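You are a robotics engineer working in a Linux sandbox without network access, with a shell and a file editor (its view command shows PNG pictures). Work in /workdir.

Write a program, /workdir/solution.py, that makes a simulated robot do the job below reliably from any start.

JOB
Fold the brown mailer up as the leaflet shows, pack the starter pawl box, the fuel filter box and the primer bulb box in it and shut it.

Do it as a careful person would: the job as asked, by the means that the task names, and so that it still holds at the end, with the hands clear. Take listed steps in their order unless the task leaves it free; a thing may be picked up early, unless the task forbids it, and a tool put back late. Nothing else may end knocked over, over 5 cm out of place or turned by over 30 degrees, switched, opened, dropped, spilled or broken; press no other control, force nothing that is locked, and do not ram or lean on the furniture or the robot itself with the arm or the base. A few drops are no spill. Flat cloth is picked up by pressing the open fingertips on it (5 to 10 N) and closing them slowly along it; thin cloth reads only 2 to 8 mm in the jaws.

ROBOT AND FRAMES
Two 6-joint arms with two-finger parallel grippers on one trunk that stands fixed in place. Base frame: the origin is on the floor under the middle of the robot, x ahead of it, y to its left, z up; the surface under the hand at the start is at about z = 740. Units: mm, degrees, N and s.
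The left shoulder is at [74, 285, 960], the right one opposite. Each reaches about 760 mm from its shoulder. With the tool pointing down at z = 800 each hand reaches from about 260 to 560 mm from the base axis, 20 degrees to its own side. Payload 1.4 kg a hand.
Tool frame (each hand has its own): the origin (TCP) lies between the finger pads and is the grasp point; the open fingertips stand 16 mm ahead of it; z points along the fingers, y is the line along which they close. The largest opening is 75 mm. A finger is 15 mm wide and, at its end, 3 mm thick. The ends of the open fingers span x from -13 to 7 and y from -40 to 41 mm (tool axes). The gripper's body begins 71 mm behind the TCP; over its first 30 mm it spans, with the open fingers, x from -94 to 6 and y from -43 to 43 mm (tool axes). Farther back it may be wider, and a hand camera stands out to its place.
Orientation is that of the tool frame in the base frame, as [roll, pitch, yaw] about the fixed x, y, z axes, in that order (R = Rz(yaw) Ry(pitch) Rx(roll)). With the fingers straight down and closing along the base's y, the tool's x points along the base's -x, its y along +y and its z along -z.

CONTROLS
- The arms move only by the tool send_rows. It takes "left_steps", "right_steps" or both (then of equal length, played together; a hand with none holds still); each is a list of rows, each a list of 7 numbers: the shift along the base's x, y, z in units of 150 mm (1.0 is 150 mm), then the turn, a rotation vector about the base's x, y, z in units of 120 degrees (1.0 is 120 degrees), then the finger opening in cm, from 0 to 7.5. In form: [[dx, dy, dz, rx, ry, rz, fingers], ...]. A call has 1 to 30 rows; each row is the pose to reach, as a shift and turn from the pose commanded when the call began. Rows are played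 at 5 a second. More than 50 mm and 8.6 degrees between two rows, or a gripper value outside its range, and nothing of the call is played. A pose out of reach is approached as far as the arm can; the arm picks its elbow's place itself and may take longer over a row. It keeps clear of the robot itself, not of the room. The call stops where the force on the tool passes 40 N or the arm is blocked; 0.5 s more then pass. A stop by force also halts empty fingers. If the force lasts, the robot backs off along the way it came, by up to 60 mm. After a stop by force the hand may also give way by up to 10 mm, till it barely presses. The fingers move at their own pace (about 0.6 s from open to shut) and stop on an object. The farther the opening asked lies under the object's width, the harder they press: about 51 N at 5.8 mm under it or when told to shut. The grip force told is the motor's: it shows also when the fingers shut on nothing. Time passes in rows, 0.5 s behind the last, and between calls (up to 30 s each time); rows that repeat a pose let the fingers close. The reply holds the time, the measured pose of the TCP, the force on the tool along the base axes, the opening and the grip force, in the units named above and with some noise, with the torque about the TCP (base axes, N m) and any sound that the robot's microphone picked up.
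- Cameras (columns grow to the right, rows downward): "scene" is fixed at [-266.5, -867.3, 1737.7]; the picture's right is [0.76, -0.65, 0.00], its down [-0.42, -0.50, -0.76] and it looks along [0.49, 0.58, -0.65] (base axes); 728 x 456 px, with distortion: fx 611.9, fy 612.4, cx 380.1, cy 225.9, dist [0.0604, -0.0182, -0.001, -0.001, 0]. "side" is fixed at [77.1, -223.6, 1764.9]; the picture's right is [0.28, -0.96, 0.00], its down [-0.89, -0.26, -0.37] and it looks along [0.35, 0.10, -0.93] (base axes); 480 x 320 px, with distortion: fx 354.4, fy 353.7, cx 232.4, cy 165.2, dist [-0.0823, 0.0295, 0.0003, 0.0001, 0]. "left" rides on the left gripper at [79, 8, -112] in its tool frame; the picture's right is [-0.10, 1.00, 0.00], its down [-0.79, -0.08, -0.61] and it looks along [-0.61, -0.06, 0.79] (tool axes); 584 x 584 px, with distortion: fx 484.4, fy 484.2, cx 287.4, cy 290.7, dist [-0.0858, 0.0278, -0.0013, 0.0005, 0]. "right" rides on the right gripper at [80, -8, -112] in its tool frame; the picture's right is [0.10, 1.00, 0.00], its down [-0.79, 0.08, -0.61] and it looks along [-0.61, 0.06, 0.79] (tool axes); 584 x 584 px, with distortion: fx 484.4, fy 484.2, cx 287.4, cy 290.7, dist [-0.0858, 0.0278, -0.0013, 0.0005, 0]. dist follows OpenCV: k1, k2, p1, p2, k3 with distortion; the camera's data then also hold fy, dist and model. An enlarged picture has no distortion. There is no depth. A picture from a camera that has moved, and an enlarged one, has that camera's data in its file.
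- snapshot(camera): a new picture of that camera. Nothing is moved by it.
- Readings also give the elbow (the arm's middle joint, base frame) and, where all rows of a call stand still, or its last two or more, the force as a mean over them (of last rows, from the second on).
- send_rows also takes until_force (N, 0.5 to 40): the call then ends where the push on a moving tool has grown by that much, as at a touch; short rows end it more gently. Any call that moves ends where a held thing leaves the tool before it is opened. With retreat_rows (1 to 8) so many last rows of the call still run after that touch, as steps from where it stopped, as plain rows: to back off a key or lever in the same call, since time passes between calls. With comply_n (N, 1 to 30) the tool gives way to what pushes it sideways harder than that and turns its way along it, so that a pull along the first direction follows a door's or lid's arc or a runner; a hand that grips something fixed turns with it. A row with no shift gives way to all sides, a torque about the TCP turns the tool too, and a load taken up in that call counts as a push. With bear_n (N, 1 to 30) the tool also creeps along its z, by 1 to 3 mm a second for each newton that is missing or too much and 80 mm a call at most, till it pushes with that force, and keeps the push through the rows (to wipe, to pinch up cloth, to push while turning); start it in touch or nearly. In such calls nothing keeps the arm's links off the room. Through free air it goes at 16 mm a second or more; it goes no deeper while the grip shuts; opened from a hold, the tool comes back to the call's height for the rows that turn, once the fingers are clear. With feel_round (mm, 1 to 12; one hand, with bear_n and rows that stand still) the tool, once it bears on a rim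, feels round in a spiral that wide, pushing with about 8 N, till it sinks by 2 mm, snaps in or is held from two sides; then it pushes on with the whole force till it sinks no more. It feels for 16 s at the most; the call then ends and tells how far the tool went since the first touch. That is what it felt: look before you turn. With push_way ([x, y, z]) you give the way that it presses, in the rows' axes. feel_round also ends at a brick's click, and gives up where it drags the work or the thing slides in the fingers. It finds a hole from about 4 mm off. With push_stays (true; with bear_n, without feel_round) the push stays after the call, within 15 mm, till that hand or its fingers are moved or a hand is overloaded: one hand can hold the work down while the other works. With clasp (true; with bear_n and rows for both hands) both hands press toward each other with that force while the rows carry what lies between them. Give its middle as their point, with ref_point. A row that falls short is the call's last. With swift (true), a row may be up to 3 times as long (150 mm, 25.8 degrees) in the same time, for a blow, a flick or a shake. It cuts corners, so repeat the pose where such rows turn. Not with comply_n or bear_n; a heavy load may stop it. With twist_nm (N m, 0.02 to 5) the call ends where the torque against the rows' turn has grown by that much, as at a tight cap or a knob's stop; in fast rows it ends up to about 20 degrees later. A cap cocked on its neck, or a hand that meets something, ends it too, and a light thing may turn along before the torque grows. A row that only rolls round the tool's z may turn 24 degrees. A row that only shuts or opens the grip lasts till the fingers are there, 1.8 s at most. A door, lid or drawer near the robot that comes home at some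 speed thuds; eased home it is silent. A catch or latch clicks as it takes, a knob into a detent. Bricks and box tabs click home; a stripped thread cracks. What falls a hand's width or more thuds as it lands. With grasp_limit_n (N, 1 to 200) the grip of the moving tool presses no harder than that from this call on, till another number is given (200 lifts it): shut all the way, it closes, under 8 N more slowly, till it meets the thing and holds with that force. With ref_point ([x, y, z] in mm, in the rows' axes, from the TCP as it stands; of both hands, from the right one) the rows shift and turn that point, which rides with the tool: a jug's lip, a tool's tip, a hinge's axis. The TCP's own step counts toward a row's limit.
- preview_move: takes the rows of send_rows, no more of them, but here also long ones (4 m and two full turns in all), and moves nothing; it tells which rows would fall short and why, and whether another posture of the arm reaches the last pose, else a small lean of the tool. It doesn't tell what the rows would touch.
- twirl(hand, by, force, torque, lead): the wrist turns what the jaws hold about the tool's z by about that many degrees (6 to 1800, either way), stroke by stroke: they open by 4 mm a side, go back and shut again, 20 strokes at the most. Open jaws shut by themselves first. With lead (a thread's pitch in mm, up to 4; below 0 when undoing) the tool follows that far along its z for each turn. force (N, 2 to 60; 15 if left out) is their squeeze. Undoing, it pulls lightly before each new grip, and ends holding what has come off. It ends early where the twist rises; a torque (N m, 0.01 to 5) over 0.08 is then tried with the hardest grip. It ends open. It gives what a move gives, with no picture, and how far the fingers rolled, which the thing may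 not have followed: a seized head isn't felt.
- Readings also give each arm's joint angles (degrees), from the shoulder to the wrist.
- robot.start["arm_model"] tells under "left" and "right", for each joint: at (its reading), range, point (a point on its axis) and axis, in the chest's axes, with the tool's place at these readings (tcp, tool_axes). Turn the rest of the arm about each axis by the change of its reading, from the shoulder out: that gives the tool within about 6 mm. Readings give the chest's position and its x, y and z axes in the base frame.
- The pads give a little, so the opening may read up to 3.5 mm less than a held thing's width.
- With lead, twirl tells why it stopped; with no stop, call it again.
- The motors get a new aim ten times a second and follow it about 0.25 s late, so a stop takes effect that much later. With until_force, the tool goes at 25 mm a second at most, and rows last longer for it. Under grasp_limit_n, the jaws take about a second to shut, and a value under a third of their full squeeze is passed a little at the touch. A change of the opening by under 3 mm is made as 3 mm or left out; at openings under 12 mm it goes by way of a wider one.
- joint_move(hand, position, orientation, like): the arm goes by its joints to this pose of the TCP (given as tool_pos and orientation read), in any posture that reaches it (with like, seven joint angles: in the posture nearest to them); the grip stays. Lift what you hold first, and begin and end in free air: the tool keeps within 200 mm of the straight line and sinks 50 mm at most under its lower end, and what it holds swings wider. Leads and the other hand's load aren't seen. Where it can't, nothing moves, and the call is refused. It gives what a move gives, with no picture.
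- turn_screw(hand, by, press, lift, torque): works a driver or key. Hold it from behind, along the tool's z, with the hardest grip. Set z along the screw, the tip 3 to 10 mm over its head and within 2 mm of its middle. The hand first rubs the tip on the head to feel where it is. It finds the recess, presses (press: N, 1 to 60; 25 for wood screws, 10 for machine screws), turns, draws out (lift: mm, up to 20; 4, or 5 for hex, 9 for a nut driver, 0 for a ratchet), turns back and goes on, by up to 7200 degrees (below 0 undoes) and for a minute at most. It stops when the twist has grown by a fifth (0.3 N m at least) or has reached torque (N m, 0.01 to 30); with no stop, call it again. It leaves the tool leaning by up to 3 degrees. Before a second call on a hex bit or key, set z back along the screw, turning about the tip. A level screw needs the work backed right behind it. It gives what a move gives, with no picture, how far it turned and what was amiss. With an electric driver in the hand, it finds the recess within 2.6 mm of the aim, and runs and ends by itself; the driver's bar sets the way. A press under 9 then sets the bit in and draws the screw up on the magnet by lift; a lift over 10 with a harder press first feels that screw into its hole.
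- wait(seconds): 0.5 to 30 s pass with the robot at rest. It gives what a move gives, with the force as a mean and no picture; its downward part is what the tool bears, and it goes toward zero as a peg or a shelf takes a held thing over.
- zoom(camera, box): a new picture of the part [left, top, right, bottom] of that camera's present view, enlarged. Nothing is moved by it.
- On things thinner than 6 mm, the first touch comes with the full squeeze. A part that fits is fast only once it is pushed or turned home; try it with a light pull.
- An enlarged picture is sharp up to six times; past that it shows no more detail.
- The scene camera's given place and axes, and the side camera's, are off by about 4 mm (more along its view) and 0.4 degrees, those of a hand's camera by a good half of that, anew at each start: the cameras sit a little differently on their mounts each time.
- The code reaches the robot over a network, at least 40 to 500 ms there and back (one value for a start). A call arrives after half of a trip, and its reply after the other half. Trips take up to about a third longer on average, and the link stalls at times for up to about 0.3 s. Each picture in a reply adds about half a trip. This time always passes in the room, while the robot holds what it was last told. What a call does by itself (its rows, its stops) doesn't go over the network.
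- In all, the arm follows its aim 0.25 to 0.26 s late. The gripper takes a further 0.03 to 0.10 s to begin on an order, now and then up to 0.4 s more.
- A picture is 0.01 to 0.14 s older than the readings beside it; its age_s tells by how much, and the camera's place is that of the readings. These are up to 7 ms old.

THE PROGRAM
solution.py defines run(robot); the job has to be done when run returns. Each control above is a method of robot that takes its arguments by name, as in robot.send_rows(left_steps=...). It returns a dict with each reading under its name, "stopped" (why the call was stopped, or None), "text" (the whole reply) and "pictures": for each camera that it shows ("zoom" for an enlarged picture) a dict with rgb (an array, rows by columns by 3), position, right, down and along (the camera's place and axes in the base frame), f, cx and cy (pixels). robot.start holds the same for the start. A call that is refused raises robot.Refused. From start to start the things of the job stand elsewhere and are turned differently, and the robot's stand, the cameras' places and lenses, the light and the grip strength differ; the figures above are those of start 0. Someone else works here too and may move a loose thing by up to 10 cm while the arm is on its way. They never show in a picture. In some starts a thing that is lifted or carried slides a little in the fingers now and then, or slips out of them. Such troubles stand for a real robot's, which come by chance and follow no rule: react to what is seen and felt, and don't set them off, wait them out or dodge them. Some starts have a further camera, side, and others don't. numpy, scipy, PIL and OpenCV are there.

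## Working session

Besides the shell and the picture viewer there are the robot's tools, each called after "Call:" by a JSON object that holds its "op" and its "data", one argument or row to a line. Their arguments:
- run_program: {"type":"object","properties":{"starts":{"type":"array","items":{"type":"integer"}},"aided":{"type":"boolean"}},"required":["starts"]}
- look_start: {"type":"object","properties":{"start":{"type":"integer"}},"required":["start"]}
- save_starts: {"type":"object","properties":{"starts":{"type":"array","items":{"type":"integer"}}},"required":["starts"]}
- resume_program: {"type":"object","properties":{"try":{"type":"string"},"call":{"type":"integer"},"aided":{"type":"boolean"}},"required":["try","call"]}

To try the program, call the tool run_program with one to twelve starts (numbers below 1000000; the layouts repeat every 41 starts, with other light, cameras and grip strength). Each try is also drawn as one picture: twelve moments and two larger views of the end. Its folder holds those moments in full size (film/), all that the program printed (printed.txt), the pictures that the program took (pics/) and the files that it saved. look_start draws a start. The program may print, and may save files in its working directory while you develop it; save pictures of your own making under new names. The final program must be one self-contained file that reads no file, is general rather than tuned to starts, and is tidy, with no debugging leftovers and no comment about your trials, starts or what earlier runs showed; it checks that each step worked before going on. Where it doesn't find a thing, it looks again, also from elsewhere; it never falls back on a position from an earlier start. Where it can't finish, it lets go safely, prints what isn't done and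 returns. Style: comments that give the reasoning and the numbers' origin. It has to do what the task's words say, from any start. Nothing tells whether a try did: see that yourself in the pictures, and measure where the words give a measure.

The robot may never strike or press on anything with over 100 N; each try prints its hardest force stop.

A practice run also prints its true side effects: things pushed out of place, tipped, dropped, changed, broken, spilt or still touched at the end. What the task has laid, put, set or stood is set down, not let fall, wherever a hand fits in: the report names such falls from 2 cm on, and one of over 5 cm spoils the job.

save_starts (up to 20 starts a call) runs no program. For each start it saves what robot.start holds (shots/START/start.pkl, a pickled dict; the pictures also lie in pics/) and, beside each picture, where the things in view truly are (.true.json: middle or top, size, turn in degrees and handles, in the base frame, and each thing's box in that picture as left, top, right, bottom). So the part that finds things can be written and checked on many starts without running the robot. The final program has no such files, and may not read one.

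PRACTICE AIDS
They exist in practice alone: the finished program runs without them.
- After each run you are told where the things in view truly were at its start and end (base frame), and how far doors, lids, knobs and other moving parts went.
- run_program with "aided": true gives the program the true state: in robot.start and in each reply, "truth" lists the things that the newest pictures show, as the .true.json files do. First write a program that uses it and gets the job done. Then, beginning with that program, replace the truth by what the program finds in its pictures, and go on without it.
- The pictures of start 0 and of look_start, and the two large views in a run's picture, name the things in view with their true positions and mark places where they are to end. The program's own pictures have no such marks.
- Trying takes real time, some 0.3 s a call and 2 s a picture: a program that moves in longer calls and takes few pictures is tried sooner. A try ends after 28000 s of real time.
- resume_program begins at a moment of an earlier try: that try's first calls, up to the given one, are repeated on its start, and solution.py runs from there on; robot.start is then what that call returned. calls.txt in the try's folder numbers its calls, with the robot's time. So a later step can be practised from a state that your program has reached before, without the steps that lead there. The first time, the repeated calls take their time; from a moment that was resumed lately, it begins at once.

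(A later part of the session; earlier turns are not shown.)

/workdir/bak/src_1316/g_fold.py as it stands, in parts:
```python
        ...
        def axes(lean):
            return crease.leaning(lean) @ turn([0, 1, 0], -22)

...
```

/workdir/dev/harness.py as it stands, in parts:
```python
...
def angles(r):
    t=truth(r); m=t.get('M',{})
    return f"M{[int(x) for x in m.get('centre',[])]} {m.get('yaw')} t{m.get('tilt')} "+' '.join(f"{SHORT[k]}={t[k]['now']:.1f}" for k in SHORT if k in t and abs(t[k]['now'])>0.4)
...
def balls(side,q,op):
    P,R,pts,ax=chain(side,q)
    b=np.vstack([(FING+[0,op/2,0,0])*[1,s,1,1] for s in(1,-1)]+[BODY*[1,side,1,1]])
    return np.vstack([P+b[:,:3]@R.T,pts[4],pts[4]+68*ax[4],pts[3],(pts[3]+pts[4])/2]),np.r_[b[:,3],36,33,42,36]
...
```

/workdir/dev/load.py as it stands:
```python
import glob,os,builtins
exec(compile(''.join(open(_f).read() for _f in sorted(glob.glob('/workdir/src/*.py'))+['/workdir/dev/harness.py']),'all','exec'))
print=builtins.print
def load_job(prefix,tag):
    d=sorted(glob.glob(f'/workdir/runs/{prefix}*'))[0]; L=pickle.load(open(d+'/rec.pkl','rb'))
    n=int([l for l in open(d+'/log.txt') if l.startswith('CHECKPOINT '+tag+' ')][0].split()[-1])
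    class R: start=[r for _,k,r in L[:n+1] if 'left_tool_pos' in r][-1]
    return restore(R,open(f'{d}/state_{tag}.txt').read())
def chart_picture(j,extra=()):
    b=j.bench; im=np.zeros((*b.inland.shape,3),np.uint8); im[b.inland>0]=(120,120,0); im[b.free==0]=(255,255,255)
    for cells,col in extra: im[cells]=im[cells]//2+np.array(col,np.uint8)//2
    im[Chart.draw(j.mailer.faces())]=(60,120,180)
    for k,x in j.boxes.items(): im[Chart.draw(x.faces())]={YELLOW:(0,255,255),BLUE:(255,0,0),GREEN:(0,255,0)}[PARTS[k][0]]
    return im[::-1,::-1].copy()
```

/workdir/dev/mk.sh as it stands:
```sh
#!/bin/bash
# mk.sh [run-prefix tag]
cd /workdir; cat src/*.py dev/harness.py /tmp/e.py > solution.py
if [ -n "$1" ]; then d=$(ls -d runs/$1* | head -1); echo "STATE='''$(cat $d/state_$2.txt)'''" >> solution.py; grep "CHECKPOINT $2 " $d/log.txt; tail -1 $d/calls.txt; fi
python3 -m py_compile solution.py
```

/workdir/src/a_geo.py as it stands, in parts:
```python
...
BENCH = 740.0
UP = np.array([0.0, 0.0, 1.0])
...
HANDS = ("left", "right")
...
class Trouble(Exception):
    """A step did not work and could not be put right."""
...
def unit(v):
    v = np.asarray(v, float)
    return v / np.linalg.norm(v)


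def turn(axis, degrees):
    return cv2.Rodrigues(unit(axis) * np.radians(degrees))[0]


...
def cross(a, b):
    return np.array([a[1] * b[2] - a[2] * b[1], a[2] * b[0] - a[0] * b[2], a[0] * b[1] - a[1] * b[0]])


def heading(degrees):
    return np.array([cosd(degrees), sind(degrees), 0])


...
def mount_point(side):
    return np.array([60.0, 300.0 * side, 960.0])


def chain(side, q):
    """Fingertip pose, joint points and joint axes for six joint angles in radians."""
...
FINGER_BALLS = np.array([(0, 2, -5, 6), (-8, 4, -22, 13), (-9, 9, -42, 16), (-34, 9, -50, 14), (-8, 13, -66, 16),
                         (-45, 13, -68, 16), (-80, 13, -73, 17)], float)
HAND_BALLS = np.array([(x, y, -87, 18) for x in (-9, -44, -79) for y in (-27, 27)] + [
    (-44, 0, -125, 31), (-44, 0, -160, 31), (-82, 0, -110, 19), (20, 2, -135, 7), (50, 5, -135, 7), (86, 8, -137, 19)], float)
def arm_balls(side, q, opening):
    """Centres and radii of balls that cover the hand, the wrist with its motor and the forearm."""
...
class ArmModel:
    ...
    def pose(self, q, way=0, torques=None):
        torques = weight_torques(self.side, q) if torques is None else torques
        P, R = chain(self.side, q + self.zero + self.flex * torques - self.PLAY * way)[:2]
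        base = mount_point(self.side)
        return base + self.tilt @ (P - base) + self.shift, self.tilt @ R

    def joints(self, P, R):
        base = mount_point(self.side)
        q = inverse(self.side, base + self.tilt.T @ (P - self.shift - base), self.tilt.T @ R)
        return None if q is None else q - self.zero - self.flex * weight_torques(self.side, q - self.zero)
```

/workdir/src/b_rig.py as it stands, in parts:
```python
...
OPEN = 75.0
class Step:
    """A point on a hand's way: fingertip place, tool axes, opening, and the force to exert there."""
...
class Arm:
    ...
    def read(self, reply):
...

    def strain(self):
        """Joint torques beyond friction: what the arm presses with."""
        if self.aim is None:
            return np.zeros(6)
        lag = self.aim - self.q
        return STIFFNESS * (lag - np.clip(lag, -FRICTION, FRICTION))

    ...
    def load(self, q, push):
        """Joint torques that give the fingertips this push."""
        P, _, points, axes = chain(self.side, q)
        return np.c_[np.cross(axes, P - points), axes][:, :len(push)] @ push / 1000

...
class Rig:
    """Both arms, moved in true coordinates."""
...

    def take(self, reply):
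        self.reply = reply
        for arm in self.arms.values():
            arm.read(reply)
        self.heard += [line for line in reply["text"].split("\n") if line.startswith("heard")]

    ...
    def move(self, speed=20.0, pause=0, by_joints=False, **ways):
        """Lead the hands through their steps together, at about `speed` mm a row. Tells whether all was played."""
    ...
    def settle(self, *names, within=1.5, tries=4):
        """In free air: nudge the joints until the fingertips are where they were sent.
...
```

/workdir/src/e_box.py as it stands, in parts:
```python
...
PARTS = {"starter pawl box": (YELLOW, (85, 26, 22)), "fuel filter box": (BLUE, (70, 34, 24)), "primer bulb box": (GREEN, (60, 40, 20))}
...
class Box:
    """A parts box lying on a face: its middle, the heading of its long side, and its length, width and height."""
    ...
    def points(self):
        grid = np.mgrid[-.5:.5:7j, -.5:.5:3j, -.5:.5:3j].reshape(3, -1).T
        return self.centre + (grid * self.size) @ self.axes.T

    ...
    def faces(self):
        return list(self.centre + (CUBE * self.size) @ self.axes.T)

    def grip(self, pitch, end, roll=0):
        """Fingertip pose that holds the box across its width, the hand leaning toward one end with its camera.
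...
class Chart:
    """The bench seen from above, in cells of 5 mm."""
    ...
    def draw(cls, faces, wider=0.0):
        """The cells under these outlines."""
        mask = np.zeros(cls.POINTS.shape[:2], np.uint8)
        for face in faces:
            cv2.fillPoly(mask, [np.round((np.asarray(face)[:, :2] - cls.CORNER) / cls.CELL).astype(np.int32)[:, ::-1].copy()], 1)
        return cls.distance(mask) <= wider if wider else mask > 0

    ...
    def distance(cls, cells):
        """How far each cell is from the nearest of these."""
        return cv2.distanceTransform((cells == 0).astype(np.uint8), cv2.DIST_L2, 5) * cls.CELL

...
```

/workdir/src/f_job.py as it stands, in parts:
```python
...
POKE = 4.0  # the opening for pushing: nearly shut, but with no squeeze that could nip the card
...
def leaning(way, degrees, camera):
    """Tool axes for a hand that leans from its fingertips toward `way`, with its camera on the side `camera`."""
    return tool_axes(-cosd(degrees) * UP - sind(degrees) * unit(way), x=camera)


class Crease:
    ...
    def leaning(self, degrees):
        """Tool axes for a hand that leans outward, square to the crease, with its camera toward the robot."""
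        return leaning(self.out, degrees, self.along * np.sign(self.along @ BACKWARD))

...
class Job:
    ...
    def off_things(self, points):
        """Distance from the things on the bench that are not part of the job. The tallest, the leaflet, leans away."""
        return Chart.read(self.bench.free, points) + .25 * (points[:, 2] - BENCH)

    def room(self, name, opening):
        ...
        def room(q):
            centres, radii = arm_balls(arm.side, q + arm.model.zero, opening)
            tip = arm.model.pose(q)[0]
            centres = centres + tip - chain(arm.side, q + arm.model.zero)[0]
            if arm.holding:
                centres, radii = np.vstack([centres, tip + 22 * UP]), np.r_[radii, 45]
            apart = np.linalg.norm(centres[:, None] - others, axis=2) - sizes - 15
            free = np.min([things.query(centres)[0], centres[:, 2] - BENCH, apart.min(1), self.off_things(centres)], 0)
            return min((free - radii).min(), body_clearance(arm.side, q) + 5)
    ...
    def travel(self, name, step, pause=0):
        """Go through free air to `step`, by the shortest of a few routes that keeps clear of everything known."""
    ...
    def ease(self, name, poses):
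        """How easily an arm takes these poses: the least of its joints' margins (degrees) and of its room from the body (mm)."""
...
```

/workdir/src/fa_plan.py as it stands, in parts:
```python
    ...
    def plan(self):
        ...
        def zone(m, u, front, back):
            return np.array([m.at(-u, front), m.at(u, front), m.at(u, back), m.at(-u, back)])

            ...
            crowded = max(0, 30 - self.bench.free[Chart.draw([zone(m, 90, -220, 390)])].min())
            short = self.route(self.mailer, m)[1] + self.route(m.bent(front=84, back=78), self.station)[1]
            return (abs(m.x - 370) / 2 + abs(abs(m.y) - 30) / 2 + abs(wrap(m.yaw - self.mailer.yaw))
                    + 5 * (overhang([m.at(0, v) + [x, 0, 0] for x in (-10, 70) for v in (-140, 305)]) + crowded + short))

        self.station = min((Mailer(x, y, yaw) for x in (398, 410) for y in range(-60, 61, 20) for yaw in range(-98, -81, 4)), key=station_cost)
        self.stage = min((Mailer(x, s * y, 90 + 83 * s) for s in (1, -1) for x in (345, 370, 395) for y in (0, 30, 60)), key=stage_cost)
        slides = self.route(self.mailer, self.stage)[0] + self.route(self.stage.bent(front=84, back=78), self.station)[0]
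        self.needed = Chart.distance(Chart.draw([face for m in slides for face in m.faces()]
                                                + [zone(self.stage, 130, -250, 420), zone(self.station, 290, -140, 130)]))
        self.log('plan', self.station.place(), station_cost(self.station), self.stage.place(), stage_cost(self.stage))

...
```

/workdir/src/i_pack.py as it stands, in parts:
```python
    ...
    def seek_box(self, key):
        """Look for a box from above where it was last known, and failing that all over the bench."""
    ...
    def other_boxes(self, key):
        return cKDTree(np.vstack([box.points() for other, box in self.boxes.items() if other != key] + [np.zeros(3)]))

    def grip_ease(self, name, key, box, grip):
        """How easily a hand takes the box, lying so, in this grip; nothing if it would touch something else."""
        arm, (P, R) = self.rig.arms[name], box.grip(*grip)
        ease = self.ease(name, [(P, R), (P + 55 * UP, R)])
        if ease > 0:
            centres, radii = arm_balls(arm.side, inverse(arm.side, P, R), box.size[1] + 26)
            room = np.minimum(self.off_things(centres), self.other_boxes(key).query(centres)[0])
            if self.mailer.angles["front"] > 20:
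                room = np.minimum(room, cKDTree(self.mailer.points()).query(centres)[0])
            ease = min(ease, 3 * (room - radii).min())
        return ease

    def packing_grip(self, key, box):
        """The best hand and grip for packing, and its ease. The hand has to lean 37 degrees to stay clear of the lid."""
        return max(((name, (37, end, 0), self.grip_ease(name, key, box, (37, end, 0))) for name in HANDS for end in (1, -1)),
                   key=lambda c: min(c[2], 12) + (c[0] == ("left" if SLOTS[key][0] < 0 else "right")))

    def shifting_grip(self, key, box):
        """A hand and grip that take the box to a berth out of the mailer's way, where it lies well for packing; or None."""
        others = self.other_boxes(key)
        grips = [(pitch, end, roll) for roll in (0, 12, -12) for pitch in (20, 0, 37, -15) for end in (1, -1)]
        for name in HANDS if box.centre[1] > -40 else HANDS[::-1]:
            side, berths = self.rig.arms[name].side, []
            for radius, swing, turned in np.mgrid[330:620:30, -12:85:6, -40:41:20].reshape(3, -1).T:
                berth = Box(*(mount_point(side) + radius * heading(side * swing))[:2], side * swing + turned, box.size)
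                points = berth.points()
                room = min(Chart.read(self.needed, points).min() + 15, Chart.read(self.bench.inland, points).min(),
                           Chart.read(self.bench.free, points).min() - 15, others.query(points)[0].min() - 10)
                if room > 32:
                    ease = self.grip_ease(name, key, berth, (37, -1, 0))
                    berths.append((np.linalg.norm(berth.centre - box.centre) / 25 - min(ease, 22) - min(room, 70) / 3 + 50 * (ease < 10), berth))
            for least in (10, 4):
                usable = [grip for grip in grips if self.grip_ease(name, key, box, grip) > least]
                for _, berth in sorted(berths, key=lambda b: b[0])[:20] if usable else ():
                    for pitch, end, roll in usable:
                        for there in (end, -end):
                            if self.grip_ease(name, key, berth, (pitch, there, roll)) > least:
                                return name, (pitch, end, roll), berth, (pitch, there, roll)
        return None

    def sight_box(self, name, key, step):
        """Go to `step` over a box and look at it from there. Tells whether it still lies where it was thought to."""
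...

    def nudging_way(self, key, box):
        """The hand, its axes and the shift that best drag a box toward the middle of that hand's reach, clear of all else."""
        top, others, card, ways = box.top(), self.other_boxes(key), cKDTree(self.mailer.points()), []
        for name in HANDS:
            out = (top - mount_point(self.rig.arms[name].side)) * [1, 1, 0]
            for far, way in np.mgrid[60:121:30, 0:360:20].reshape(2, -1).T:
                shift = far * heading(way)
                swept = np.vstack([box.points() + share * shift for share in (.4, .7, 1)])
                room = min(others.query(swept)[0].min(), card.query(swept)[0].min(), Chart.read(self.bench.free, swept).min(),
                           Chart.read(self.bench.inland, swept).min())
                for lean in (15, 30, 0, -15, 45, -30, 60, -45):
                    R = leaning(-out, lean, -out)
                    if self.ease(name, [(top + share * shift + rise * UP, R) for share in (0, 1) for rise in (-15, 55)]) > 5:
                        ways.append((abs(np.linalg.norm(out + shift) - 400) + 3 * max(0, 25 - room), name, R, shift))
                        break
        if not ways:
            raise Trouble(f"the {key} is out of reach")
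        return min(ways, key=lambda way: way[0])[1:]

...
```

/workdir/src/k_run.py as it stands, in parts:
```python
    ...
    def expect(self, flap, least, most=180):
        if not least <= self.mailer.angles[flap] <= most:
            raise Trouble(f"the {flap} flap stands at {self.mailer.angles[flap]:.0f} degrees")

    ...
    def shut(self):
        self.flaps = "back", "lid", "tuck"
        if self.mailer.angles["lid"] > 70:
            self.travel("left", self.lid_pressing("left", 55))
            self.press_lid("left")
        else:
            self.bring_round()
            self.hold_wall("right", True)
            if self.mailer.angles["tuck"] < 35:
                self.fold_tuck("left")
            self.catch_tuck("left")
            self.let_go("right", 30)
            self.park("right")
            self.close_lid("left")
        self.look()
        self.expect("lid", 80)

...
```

```bash
cd /workdir && grep -n -A7 -m2 "^nudge" runs/089_start48/log.txt | cut -c1-170; cat dev/moves.py | head -30; grep -n -A7 "^nudge" runs/089_start54/log.txt | grep -E "box|nudge" | cut -c1-150
```

```text
244:nudge starter pawl box left [-112.8   41.     0. ] [ 0.7 -0.2 -0.7]
245-travel left 0.0 1 [151.   52.6]
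246-box starter pawl box left [671.4 148.6 751. ] 73.1 seen [-1.7  0.3  0. ] 1.2 [85. 26. 22.]
247-travel left 0.0 1 [41.8 45.6]
248:nudge starter pawl box left [-112.8   41.     0. ] [ 0.7 -0.2 -0.7]
249-travel left 0.0 1 [45.6 52.6]
250-box starter pawl box left [671.1 148.  751. ] 74.0 seen [-1.1  0.5  0. ] 0.4 [85. 26. 22.]
251-travel left 0.0 1 [42.  45.6]
252-nudge starter pawl box left [-112.8   41.     0. ] [ 0.7 -0.2 -0.7]
253-travel left 0.0 1 [45.6 52.6]
254-box starter pawl box left [671.6 148.  751. ] 72.8 seen [-2.3  0.3  0. ] 2.8 [85. 26. 22.]
255-travel left 0.0 1 [41.2 45.2]
# moves.py run-prefix first last : true places of mailer and boxes whenever they change
import pickle,sys,glob,numpy as np
d=sorted(glob.glob(f'/workdir/runs/{sys.argv[1]}*'))[0]; L=pickle.load(open(d+'/rec.pkl','rb')); last={}; a,b=int(sys.argv[2]),int(sys.argv[3]); hands=None
for i,(n,k,r) in enumerate(L):
    if 'left_tool_pos' in r: hands=(round(r['clock']),[round(x) for x in r['left_tool_pos']],round(r['left_opening']),[round(x) for x in r['right_tool_pos']],round(r['right_opening']))
    ch=[]
    for t in r.get('truth',[]):
        if t['name'] in('brown mailer','starter pawl box','fuel filter box','primer bulb box'):
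            v=np.r_[t['centre'],t.get('yaw',0) or 0]
            if t['name'] not in last or abs(v-last[t['name']]).max()>2.5: ch.append(f"{t['name'].split()[1]} {v.round().astype(int).tolist()} t{t.get('tilt')}"); last[t['name']]=v
    heard=[l[:90] for l in r.get('text','').split('\n') if l.startswith('heard')]
    if a<=i<=b and (ch or heard or r.get('stopped')): print(i,n,*hands,*ch,*heard,(r.get('stopped') or '')[:100])
257:nudge fuel filter box left [-112.8   41.     0. ] [ 0.7 -0.2 -0.7]
259-box fuel filter box left [676.9 136.5 752. ] 35.4 seen [-4.1 -0.7  0. ] -2.4 [70. 34. 24.]
261:nudge fuel filter box left [-112.8   41.     0. ] [ 0.7 -0.2 -0.7]
263-box fuel filter box left [677.6 135.6 752. ] 35.0 seen [-4.8  1.2  0. ] -1.5 [70. 34. 24.]
265:nudge fuel filter box left [-112.8   41.     0. ] [ 0.7 -0.2 -0.7]
267-box fuel filter box left [677.4 135.4 752. ] 34.5 seen [-3.9  0.9  0. ] -0.5 [70. 34. 24.]
269:nudge fuel filter box left [-112.8   41.     0. ] [ 0.7 -0.2 -0.7]
271-box fuel filter box left [674.5 135.9 752. ] 36.0 seen [-4.5  1.3  0. ] -2.6 [70. 34. 24.]
273-take fuel filter box left (37, -1, 12)
275-box fuel filter box left [674.6 136.5 752. ] 33.7 seen [-3.1 -2.2  0. ] 1.9 [70. 34. 24.]
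```

```bash
cd /workdir && cat > dev/nud.py <<'EOF'
exec(open('/workdir/dev/load.py').read())
import sys
np.set_printoptions(precision=1,suppress=True,linewidth=200)
run,tag,a,b=sys.argv[1],sys.argv[2],int(sys.argv[3]),int(sys.argv[4])
j=load_job(run,tag); d=sorted(glob.glob(f'/workdir/runs/{run}*'))[0]; L=pickle.load(open(d+'/rec.pkl','rb'))
n0=int([l for l in open(d+'/log.txt') if l.startswith('CHECKPOINT '+tag+' ')][0].split()[-1]); arm=j.rig.arms['left']
for i in range(n0+a,n0+b):
    n,k,r=L[i]
    if 'left_tool_pos' in r:
        arm.read(r); P,R=arm.model.pose(arm.q,arm.moved)
        print(i,n,len(k.get('left_steps',[])),P,R[:,2],np.degrees(arm.q),r['left_ft_force'],(r['stopped'] or '')[:30])
    else: print(i,n,[(t['name'][:7],t['centre'],t['yaw']) for t in r.get('truth',[]) if 'box' in t['name']])
EOF
python3 dev/nud.py 089_start48 s5 1 16
```

```text
360 send_rows 14 [669.5 148.4 817.8] [ 0.7 -0.2 -0.7] [-14.6  54.1  68.8   9.3   1.   -2.5] [0.7, -1.4, 0.6] 
361 snapshot [('starter', [673.0, 148.0, 751.0], -107.0), ('fuel fi', [668.0, 280.0, 752.0], 132.0), ('primer ', [366.0, -476.0, 750.0], -170.0)]
362 send_rows 4 [668.8 148.2 776.9] [ 0.7 -0.2 -0.7] [-14.7  57.9  71.9   2.2   1.3  -2.6] [-4.1, 1.6, 1.0] 
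363 send_rows 21 [554.4 190.8 812.9] [ 0.7 -0.2 -0.7] [-12.4  31.1 111.7  -9.9  -0.4  -0.8] [0.1, 0.0, -1.3] 
364 send_rows 12 [484.5 197.2 923.7] [ 0.2 -0.  -1. ] [-14.2  33.4  69.6  62.    1.3  -3.4] [0.0, 0.0, 0.7] 
365 snapshot [('starter', [674.0, 148.0, 751.0], -107.0), ('fuel fi', [668.0, 280.0, 752.0], 132.0), ('primer ', [366.0, -476.0, 750.0], -170.0)]
366 send_rows 9 [668.1 147.2 817.2] [ 0.7 -0.2 -0.7] [-14.7  54.1  68.8   9.7   0.8  -2.1] [-4.1, 0.8, 0.5] 
367 snapshot [('starter', [674.0, 148.0, 751.0], -107.0), ('fuel fi', [668.0, 280.0, 752.0], 132.0), ('primer ', [366.0, -476.0, 750.0], -170.0)]
368 send_rows 4 [668.9 146.3 778. ] [ 0.7 -0.2 -0.7] [-14.7  57.9  71.4   2.7   0.5  -2. ] [-2.6, 1.2, -0.6] 
369 send_rows 1 [668.3 146.9 778.2] [ 0.7 -0.2 -0.7] [-14.5  57.9  71.3   3.2   0.9  -2. ] [1.0, -0.3, 0.1] 
370 send_rows 1 [669.  148.2 777.9] [ 0.7 -0.2 -0.7] [-14.4  58.   71.2   3.1   1.2  -2.2] [-6.1, 0.8, 0.2] 
371 send_rows 1 [670.5 147.4 778.2] [ 0.7 -0.2 -0.7] [-14.5  58.1  71.1   2.7   1.3  -2.4] [-3.4, 0.4, 1.3] 
372 send_rows 1 [670.4 148.  776.1] [ 0.7 -0.2 -0.7] [-14.4  58.4  70.9   2.9   1.2  -2.3] [-4.3, 1.6, -0.1] 
373 send_rows 21 [554.9 189.6 813.1] [ 0.7 -0.2 -0.7] [-12.5  31.2 111.3  -9.5  -0.5  -1. ] [1.9, -0.5, -2.8] 
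374 send_rows 12 [483.  197.7 921. ] [ 0.2 -0.  -1. ] [-14.2  33.2  70.5  61.5   1.3  -3.2] [-2.0, 1.4, -0.8] 
```

```bash
cd /workdir && python3 dev/moves.py 089_start56 0 600 | grep -E "filter|stopped" | cut -c1-220 | head -12; grep -E "^(berth|take)" runs/089_start56/log.txt; python3 dev/moves.py 089_start48 360 600 | grep stopped | cut -c1-200;  python3 dev/moves.py 089_start52 360 600 | grep stopped | cut -c1-200; python3 - <<'EOF'
import pickle
L=pickle.load(open('/workdir/runs/089_start48/rec.pkl','rb'))
for i,(n,k,r) in enumerate(L):
    if r.get('stopped'): print(i,r['text'][:900])
EOF
```

```text
0 start 0 [275, 15, 954] 75 [288, -271, 1022] 75 mailer [431, -254, 741, 39] t0 pawl [351, 125, 751, -63] t0 filter [488, 141, 752, 70] t0 bulb [435, -601, 750, -74] t0 
63 send_rows 130 [489, 149, 782] 33 [362, -211, 1037] 75 filter [487, 142, 776, 69] t0 
64 send_rows 135 [612, 190, 784] 33 [362, -211, 1037] 75 filter [614, 184, 784, 128] t0 
68 send_rows 140 [614, 191, 781] 33 [362, -211, 1037] 75 filter [616, 185, 780, 128] t1 
69 send_rows 142 [609, 193, 752] 33 [362, -211, 1037] 75 filter [611, 186, 752, 128] t1 
395 send_rows 810 [617, 192, 813] 60 [366, -212, 1039] 75 filter [674, 206, 752, 129] t0 
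396 snapshot 810 [617, 192, 813] 60 [366, -212, 1039] 75 filter [693, 213, 752, 129] t0 
434 send_rows 897 [636, 216, 749] 4 [366, -212, 1041] 75 stopped in row 8 (left hand): the force on the tool passed its limit at 40 N (the readings are from 
475 send_rows 994 [563, 213, 818] 4 [367, -211, 1043] 75 filter [694, 210, 752, 130] t0 
take fuel filter box left (37, 1, 0)
berth [617.5 181.5 752. ] -52
take starter pawl box left (20, 1, 0)
berth [567.2 353.3 751. ] -34
take starter pawl box left (37, -1, 0)
take fuel filter box left (37, -1, 0)
489 send_rows 945 [635, 155, 764] 4 [363, -220, 1037] 75 stopped in row 7 (left hand): the force on the tool passed its limit at 40 N (the readings are from 
393 send_rows 879 [644, 123, 759] 5 [376, -208, 1044] 75 stopped in row 7 (left hand): the force on the tool passed its limit at 40 N (the readings are from 
489 clock: 944.6
left_tool_pos: [634.7, 155.3, 764.1]
left_orientation: [-178.6, 45.3, 168.8]
left_ft_force: [-2.9, 1.2, 5.6]
left_wrist_torque: [-0.01, 0.02, -0.02]
left_opening: 4.0
left_grip_force: 0.0
left_joint angles: [14.2, 57.2, 0.0, 79.9, -2.5, 90.7, 2.1]
left_elbow: [295.0, 240.9, 1103.0]
right_tool_pos: [362.7, -219.6, 1037.0]
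right_orientation: [177.6, 22.1, -104.8]
right_ft_force: [0.2, 0.6, -0.3]
right_wrist_torque: [0.0, 0.0, 0.01]
right_opening: 75.0
right_grip_force: 0.0
right_joint angles: [10.7, 7.5, 0.0, 82.8, 82.2, 69.0, -63.6]
right_elbow: [113.0, -290.1, 1221.9]
left joints allow a turn about the tool's z of: [120.0, -110.0]
chest position: [0.1, -0.1, 959.9]
chest axes: [[1.0, 0.0, 0.0003], [0.0, 1.0, 0.0], [-0.0003, 0.0, 1.0]]
stops so far: 1, the hardest at 40 N
stopped in row 7 (left hand): the force on the tool passed its limit at 40 N (the readings are from after
```

```bash
cd /workdir && cat > /tmp/r.py <<'EOF'
exec(open('/workdir/dev/load.py').read())
j=load_job('089_start48','s5')
def reach(R,z=8):
    best=0
    for r in range(480,800,3):
        P=mount_point(1)*[1,1,0]+[r,0,BENCH+z]
        if j.ease('left',[(P,R),(P+45*UP,R)])>4: best=r
    return best
for off in (0,20,40,60):
    way=heading(off)
    print(off,[(lean,reach(leaning(-way,lean,-way))) for lean in (30,37,45,50,55)])
for roll in (30,60):
  print('J6',roll,[(lean,reach(leaning([-1,0,0],lean,heading(180+roll)))) for lean in (30,37,45,50,55)])
for lean in (37,45,50,55):
    R=leaning([-1,0,0],lean,[-1,0,0]); b=np.vstack([FINGER_BALLS,HAND_BALLS]); z=(b[:,:3]@R.T)[:,2]-b[:,3]; print(lean,z[7:].min().round(),z[:7].min().round())
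EOF
python3 /tmp/r.py
```

```text
0 [(30, 621), (37, 654), (45, 687), (50, 705), (55, 723)]
20 [(30, 615), (37, 645), (45, 678), (50, 696), (55, 711)]
40 [(30, 600), (37, 624), (45, 648), (50, 663), (55, 678)]
60 [(30, 573), (37, 588), (45, 603), (50, 612), (55, 621)]
J6 30 [(30, 627), (37, 660), (45, 693), (50, 711), (55, 729)]
J6 60 [(30, 642), (37, 675), (45, 705), (50, 723), (55, 735)]
37 39.0 -2.0
45 17.0 -2.0
50 3.0 -3.0
55 -11.0 -3.0
```

```bash
cd /workdir && python3 - <<'EOF'
p='src/i_pack.py'; s=open(p).read()
old=s[s.index("    def grip_ease("):s.index("    def packing_grip")]
new='''    def ease_at_box(self, name, key, P, R, opening):
        """How easily a hand comes down to this pose at a box; nothing if it would touch something else."""
        arm, ease = self.rig.arms[name], self.ease(name, [(P, R), (P + 55 * UP, R)])
        if ease > 0:
            centres, radii = arm_balls(arm.side, arm.model.joints(P, R) + arm.model.zero, opening)
            room = np.minimum(self.off_things(centres), self.other_boxes(key).query(centres)[0])
            if self.mailer.angles["front"] > 20:
                room = np.minimum(room, cKDTree(self.mailer.points()).query(centres)[0])
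            ease = min(ease, 3 * (room - radii).min())
        return ease

    def grip_ease(self, name, key, box, grip):
        return self.ease_at_box(name, key, *box.grip(*grip), box.size[1] + 26)

'''
# keep the exact, well-tried ball placement
new=new.replace("centres, radii = arm_balls(arm.side, arm.model.joints(P, R) + arm.model.zero, opening)","centres, radii = arm_balls(arm.side, arm.model.joints(P, R), opening)\n            centres += P - chain(arm.side, arm.model.joints(P, R))[0]")
new=new.replace('''            centres, radii = arm_balls(arm.side, arm.model.joints(P, R), opening)
            centres += P - chain(arm.side, arm.model.joints(P, R))[0]
''','''            centres, radii = arm.balls(arm.model.joints(P, R), opening)
''')
s=s.replace(old,new)
s=s.replace("for pitch in (20, 0, 37, -15) for end","for pitch in (20, 0, 37, -15, 45) for end")
s=s.replace('''berths.append((np.linalg.norm(berth.centre - box.centre) / 25 - min(ease, 22) - min(room, 70) / 3 + 50 * (ease < 10), berth))''',
'''cost = np.linalg.norm(berth.centre - box.centre) / 25 + max(0, radius - 480) / 15 - min(room, 70) / 3
                    berths.append((cost - min(ease, 22) + 50 * (ease < 10), berth))''')
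old=s[s.index("    def nudging_way("):s.index("    def take(")]
new='''    def dragging(self, key, box):
        """A hand and its steps that drag a box by its top toward the middle of that hand's reach, clear of all else; or None.

        The fingertips grip the top only while they stand nearly upright.
        """
        top, others, card, ways = box.top(), self.other_boxes(key), cKDTree(self.mailer.points()), []
        for name in HANDS:
            out = (top - mount_point(self.rig.arms[name].side)) * [1, 1, 0]
            for R in (leaning(-out, lean, -out) for lean in (15, 0, -15)):
                for far, way in np.mgrid[60:121:30, 0:360:20].reshape(2, -1).T if self.ease_at_box(name, key, top, R, POKE) > 5 else ():
                    shift = far * heading(way)
                    swept = np.vstack([box.points() + share * shift for share in (.4, .7, 1)])
                    room = min(others.query(swept)[0].min(), card.query(swept)[0].min(), Chart.read(self.bench.free, swept).min(),
                               Chart.read(self.bench.inland, swept).min())
                    if self.ease_at_box(name, key, top + shift, R, POKE) > 5:
                        steps = [Step(top, R), Step(top, push=-3 * UP), Step(top + shift, push=1.5 * unit(shift) - 3 * UP), Step(top + shift)]
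                        ways.append((abs(np.linalg.norm(out + shift) - 400) + 3 * max(0, 25 - room), name, steps))
        return min(ways, key=lambda way: way[0])[1:] if ways else None

    def swinging(self, key, box):
        """A hand and its steps that hook behind the nearer end of a far box and draw it round to point at the arm; or None.

        Pulled at one end, a box turns about a point a fifth of its length beyond its middle.
        """
        name = "left" if box.centre[1] > 0 else "right"
        out = unit((box.centre - mount_point(self.rig.arms[name].side)) * [1, 1, 0])
        (length, width, height), (along, across) = box.size, box.axes.T[:2]
        end, behind = -np.sign(along @ out) * along, np.sign(across @ out) * across
        pivot, askew = (box.centre - length / 5 * end) * [1, 1, 0] + (BENCH + 7) * UP, np.degrees(np.arccos(-end @ out))
        for lean, roll in ((37, 0), (45, 0), (45, 50), (45, -50), (50, 50), (50, -50), (54, 60), (54, -60)):
            R, slant = leaning(-out, lean, turn(UP, roll) @ -out), (height - 7) * np.tan(np.radians(lean)) * out
            path = [pivot + slant + turn(cross(behind, end), share * askew) @ ((.7 * length - 13) * end + (width / 2 + gap) * behind)
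                    for share, gap in ((0, 15), (0, 8), (.3, 8), (.6, 8), (.9, 8), (.9, 16))]
            if min(self.ease_at_box(name, key, P, R, POKE) for P in path) > 2:
                return name, [Step(P, R, push=-.5 * UP) for P in path]
        return None

    def nudge(self, key):
        """Move a box that no hand can take where it lies. The way is planned anew after a look from close by."""
        for close in (False, True):
            box = self.boxes[key]
            way = self.dragging(key, box) or self.swinging(key, box)
            if way is None:
                raise Trouble(f"the {key} is out of reach")
            name, steps = way
            self.log('nudge', key, name, box.centre, box.yaw, steps[0].P, steps[-1].P, steps[0].R[:, 2])
            if not close and not self.sight_box(name, key, Step(box.top() + 55 * UP, steps[0].R, OPEN)):
                return
        self.travel(name, Step(steps[0].P + 30 * UP, steps[0].R, POKE), pause=1)
        self.rig.settle(name)
        self.rig.move(**{name: steps + [Step(steps[-1].P + 55 * UP)]}, speed=10)
        self.boxes[key] = Box(*steps[-1].P[:2], box.yaw, box.size)
        self.seek_box(key)

'''
s=s.replace(old,new); open(p,'w').write(s)

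p='src/b_rig.py'; s=open(p).read()
s=s.replace('''    def strain(self):''','''    def balls(self, q, opening):
        """The balls that cover the arm, where they truly are at these joint readings."""
        centres, radii = arm_balls(self.side, q + self.model.zero, opening)
        return centres + self.model.pose(q)[0] - chain(self.side, q + self.model.zero)[0], radii

    def strain(self):''')
open(p,'w').write(s)
p='src/f_job.py'; s=open(p).read()
old=s[s.index("            centres, radii = arm_balls(arm.side, q + arm.model.zero, opening)"):s.index("            apart = np.linalg.norm(centres[:, None] - others")]
new='''            centres, radii = arm.balls(q, opening)
            if arm.holding:
                centres, radii = np.vstack([centres, arm.model.pose(q)[0] + 22 * UP]), np.r_[radii, 45]
'''
s=s.replace(old,new); open(p,'w').write(s)
p='src/k_run.py'; s=open(p).read()
s=s.replace('self.expect("lid", 80)','self.expect("lid", 70)'); open(p,'w').write(s)
EOF
cat > dev/extreme.py <<'EOF'
exec(open('/workdir/dev/load.py').read())
import sys,time
np.set_printoptions(precision=1,suppress=True)
Job.note=Rig.note=Job.log=lambda *a:None
j=load_job('089_start48','s5'); j.boxes={}
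for k in PARTS:
  for x,y in ((690,108),(673,148),(693,213),(680,20),(720,280),(620,60),(212,-384),(230,330),(330,150),(480,150)):
    out=f'{k[:7]} {x} {y} r{np.hypot(x-60,abs(y)-300):.0f}: '; t=time.process_time()
    for yaw in range(0,180,20):
        b=Box(x,y,yaw,PARTS[k][1]); j.boxes={k:b}
        if j.packing_grip(k,b)[2]>=6: out+='P '
        elif (c:=j.shifting_grip(k,b)): out+=f'S{c[1][0]} '
        elif j.dragging(k,b): out+='D '
        elif (c:=j.swinging(k,b)): out+=f'W{np.degrees(np.arccos(-c[1][0].R[2,2])):.0f} '
        else: out+='-- '
    print(out,f'{time.process_time()-t:.1f}s')
EOF
python3 dev/extreme.py
```

```text
starter 690 108 r659: S45 S45 W45 W45 W45 W45 S45 S45 S45  9.7s
starter 673 148 r632: P S45 S37 W45 W45 W45 S37 P P  6.6s
starter 693 213 r639: P S45 S37 W45 W45 W45 S45 S45 P  7.4s
starter 680 20 r680: W45 W50 -- -- W54 W50 S45 S45 S45  11.2s
starter 720 280 r660: S45 S45 S45 W45 W45 W45 W45 S45 S45  9.8s
starter 620 60 r609: P P -- -- W37 S37 P P P  5.6s
starter 212 -384 r174: S-15 S-15 S-15 D D D D S-15 S-15  11.2s
starter 230 330 r173: S-15 S-15 S-15 S0 S20 S0 S0 S-15 S-15  7.2s
starter 330 150 r309: S20 S20 S0 P P P P P P  2.5s
starter 480 150 r446: S0 S0 S20 S-15 S0 S-15 S20 S0 S0  7.6s
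fuel fi 690 108 r659: S45 S45 W45 W45 W50 W45 S45 S45 S45  10.6s
fuel fi 673 148 r632: P S45 S37 W45 W45 W45 S37 P P  7.2s
fuel fi 693 213 r639: P S45 S37 W45 W45 W45 S45 S45 P  8.1s
fuel fi 680 20 r680: W45 W54 W50 -- W54 W50 S45 S45 S45  12.0s
fuel fi 720 280 r660: S45 S45 S45 W45 W50 W45 W45 S45 S45  10.1s
fuel fi 620 60 r609: P P -- -- W37 S37 P P P  5.7s
fuel fi 212 -384 r174: S-15 S-15 S-15 D D D D S-15 S-15  11.5s
fuel fi 230 330 r173: S-15 S-15 S-15 S0 S20 S0 S0 S-15 S-15  7.0s
fuel fi 330 150 r309: S20 S20 S0 P P P P P P  2.4s
fuel fi 480 150 r446: S0 S0 S20 S-15 S0 S-15 S20 S0 S0  7.2s
primer  690 108 r659: S45 S45 W45 W45 W50 W45 S45 S45 S45  10.2s
primer  673 148 r632: P S45 S37 W45 W45 W45 S37 P P  7.0s
primer  693 213 r639: P S45 S37 W45 W45 W45 S45 S45 P  7.7s
primer  680 20 r680: W45 W50 W50 W54 W54 W50 S45 S45 S45  11.8s
primer  720 280 r660: S45 S45 S45 W45 W50 W45 W45 S45 S45  10.1s
primer  620 60 r609: P P -- -- W37 S37 P P P  5.6s
primer  212 -384 r174: S-15 S-15 S-15 D D D D S-15 S-15  11.0s
primer  230 330 r173: S-15 S-15 S-15 S0 S20 S0 S0 S-15 S-15  6.9s
primer  330 150 r309: S20 S0 S0 P P P P P P  2.4s
primer  480 150 r446: S0 S0 S20 S-15 S0 S-15 S20 S0 S0  7.1s
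```

```bash
cd /workdir && python3 - <<'EOF'
p='src/fa_plan.py'; s=open(p).read()
old=s[s.index("        self.needed = Chart.distance("):s.index("        self.log('plan'")]
new='''        hands = [zone(self.stage, 130, -250, 420), zone(self.station, 290, -140, 130)]
        shadow = zone(self.station, 125, 0, 400)  # a box there could not be reached past the standing lid
        self.needed = Chart.distance(Chart.draw([face for m in slides for face in m.faces()] + hands + [shadow]))
'''
s=s.replace(old,new); open(p,'w').write(s)
EOF
dev/mk.sh; cp -r src bak/src_1730
```

```text
(no output)
```

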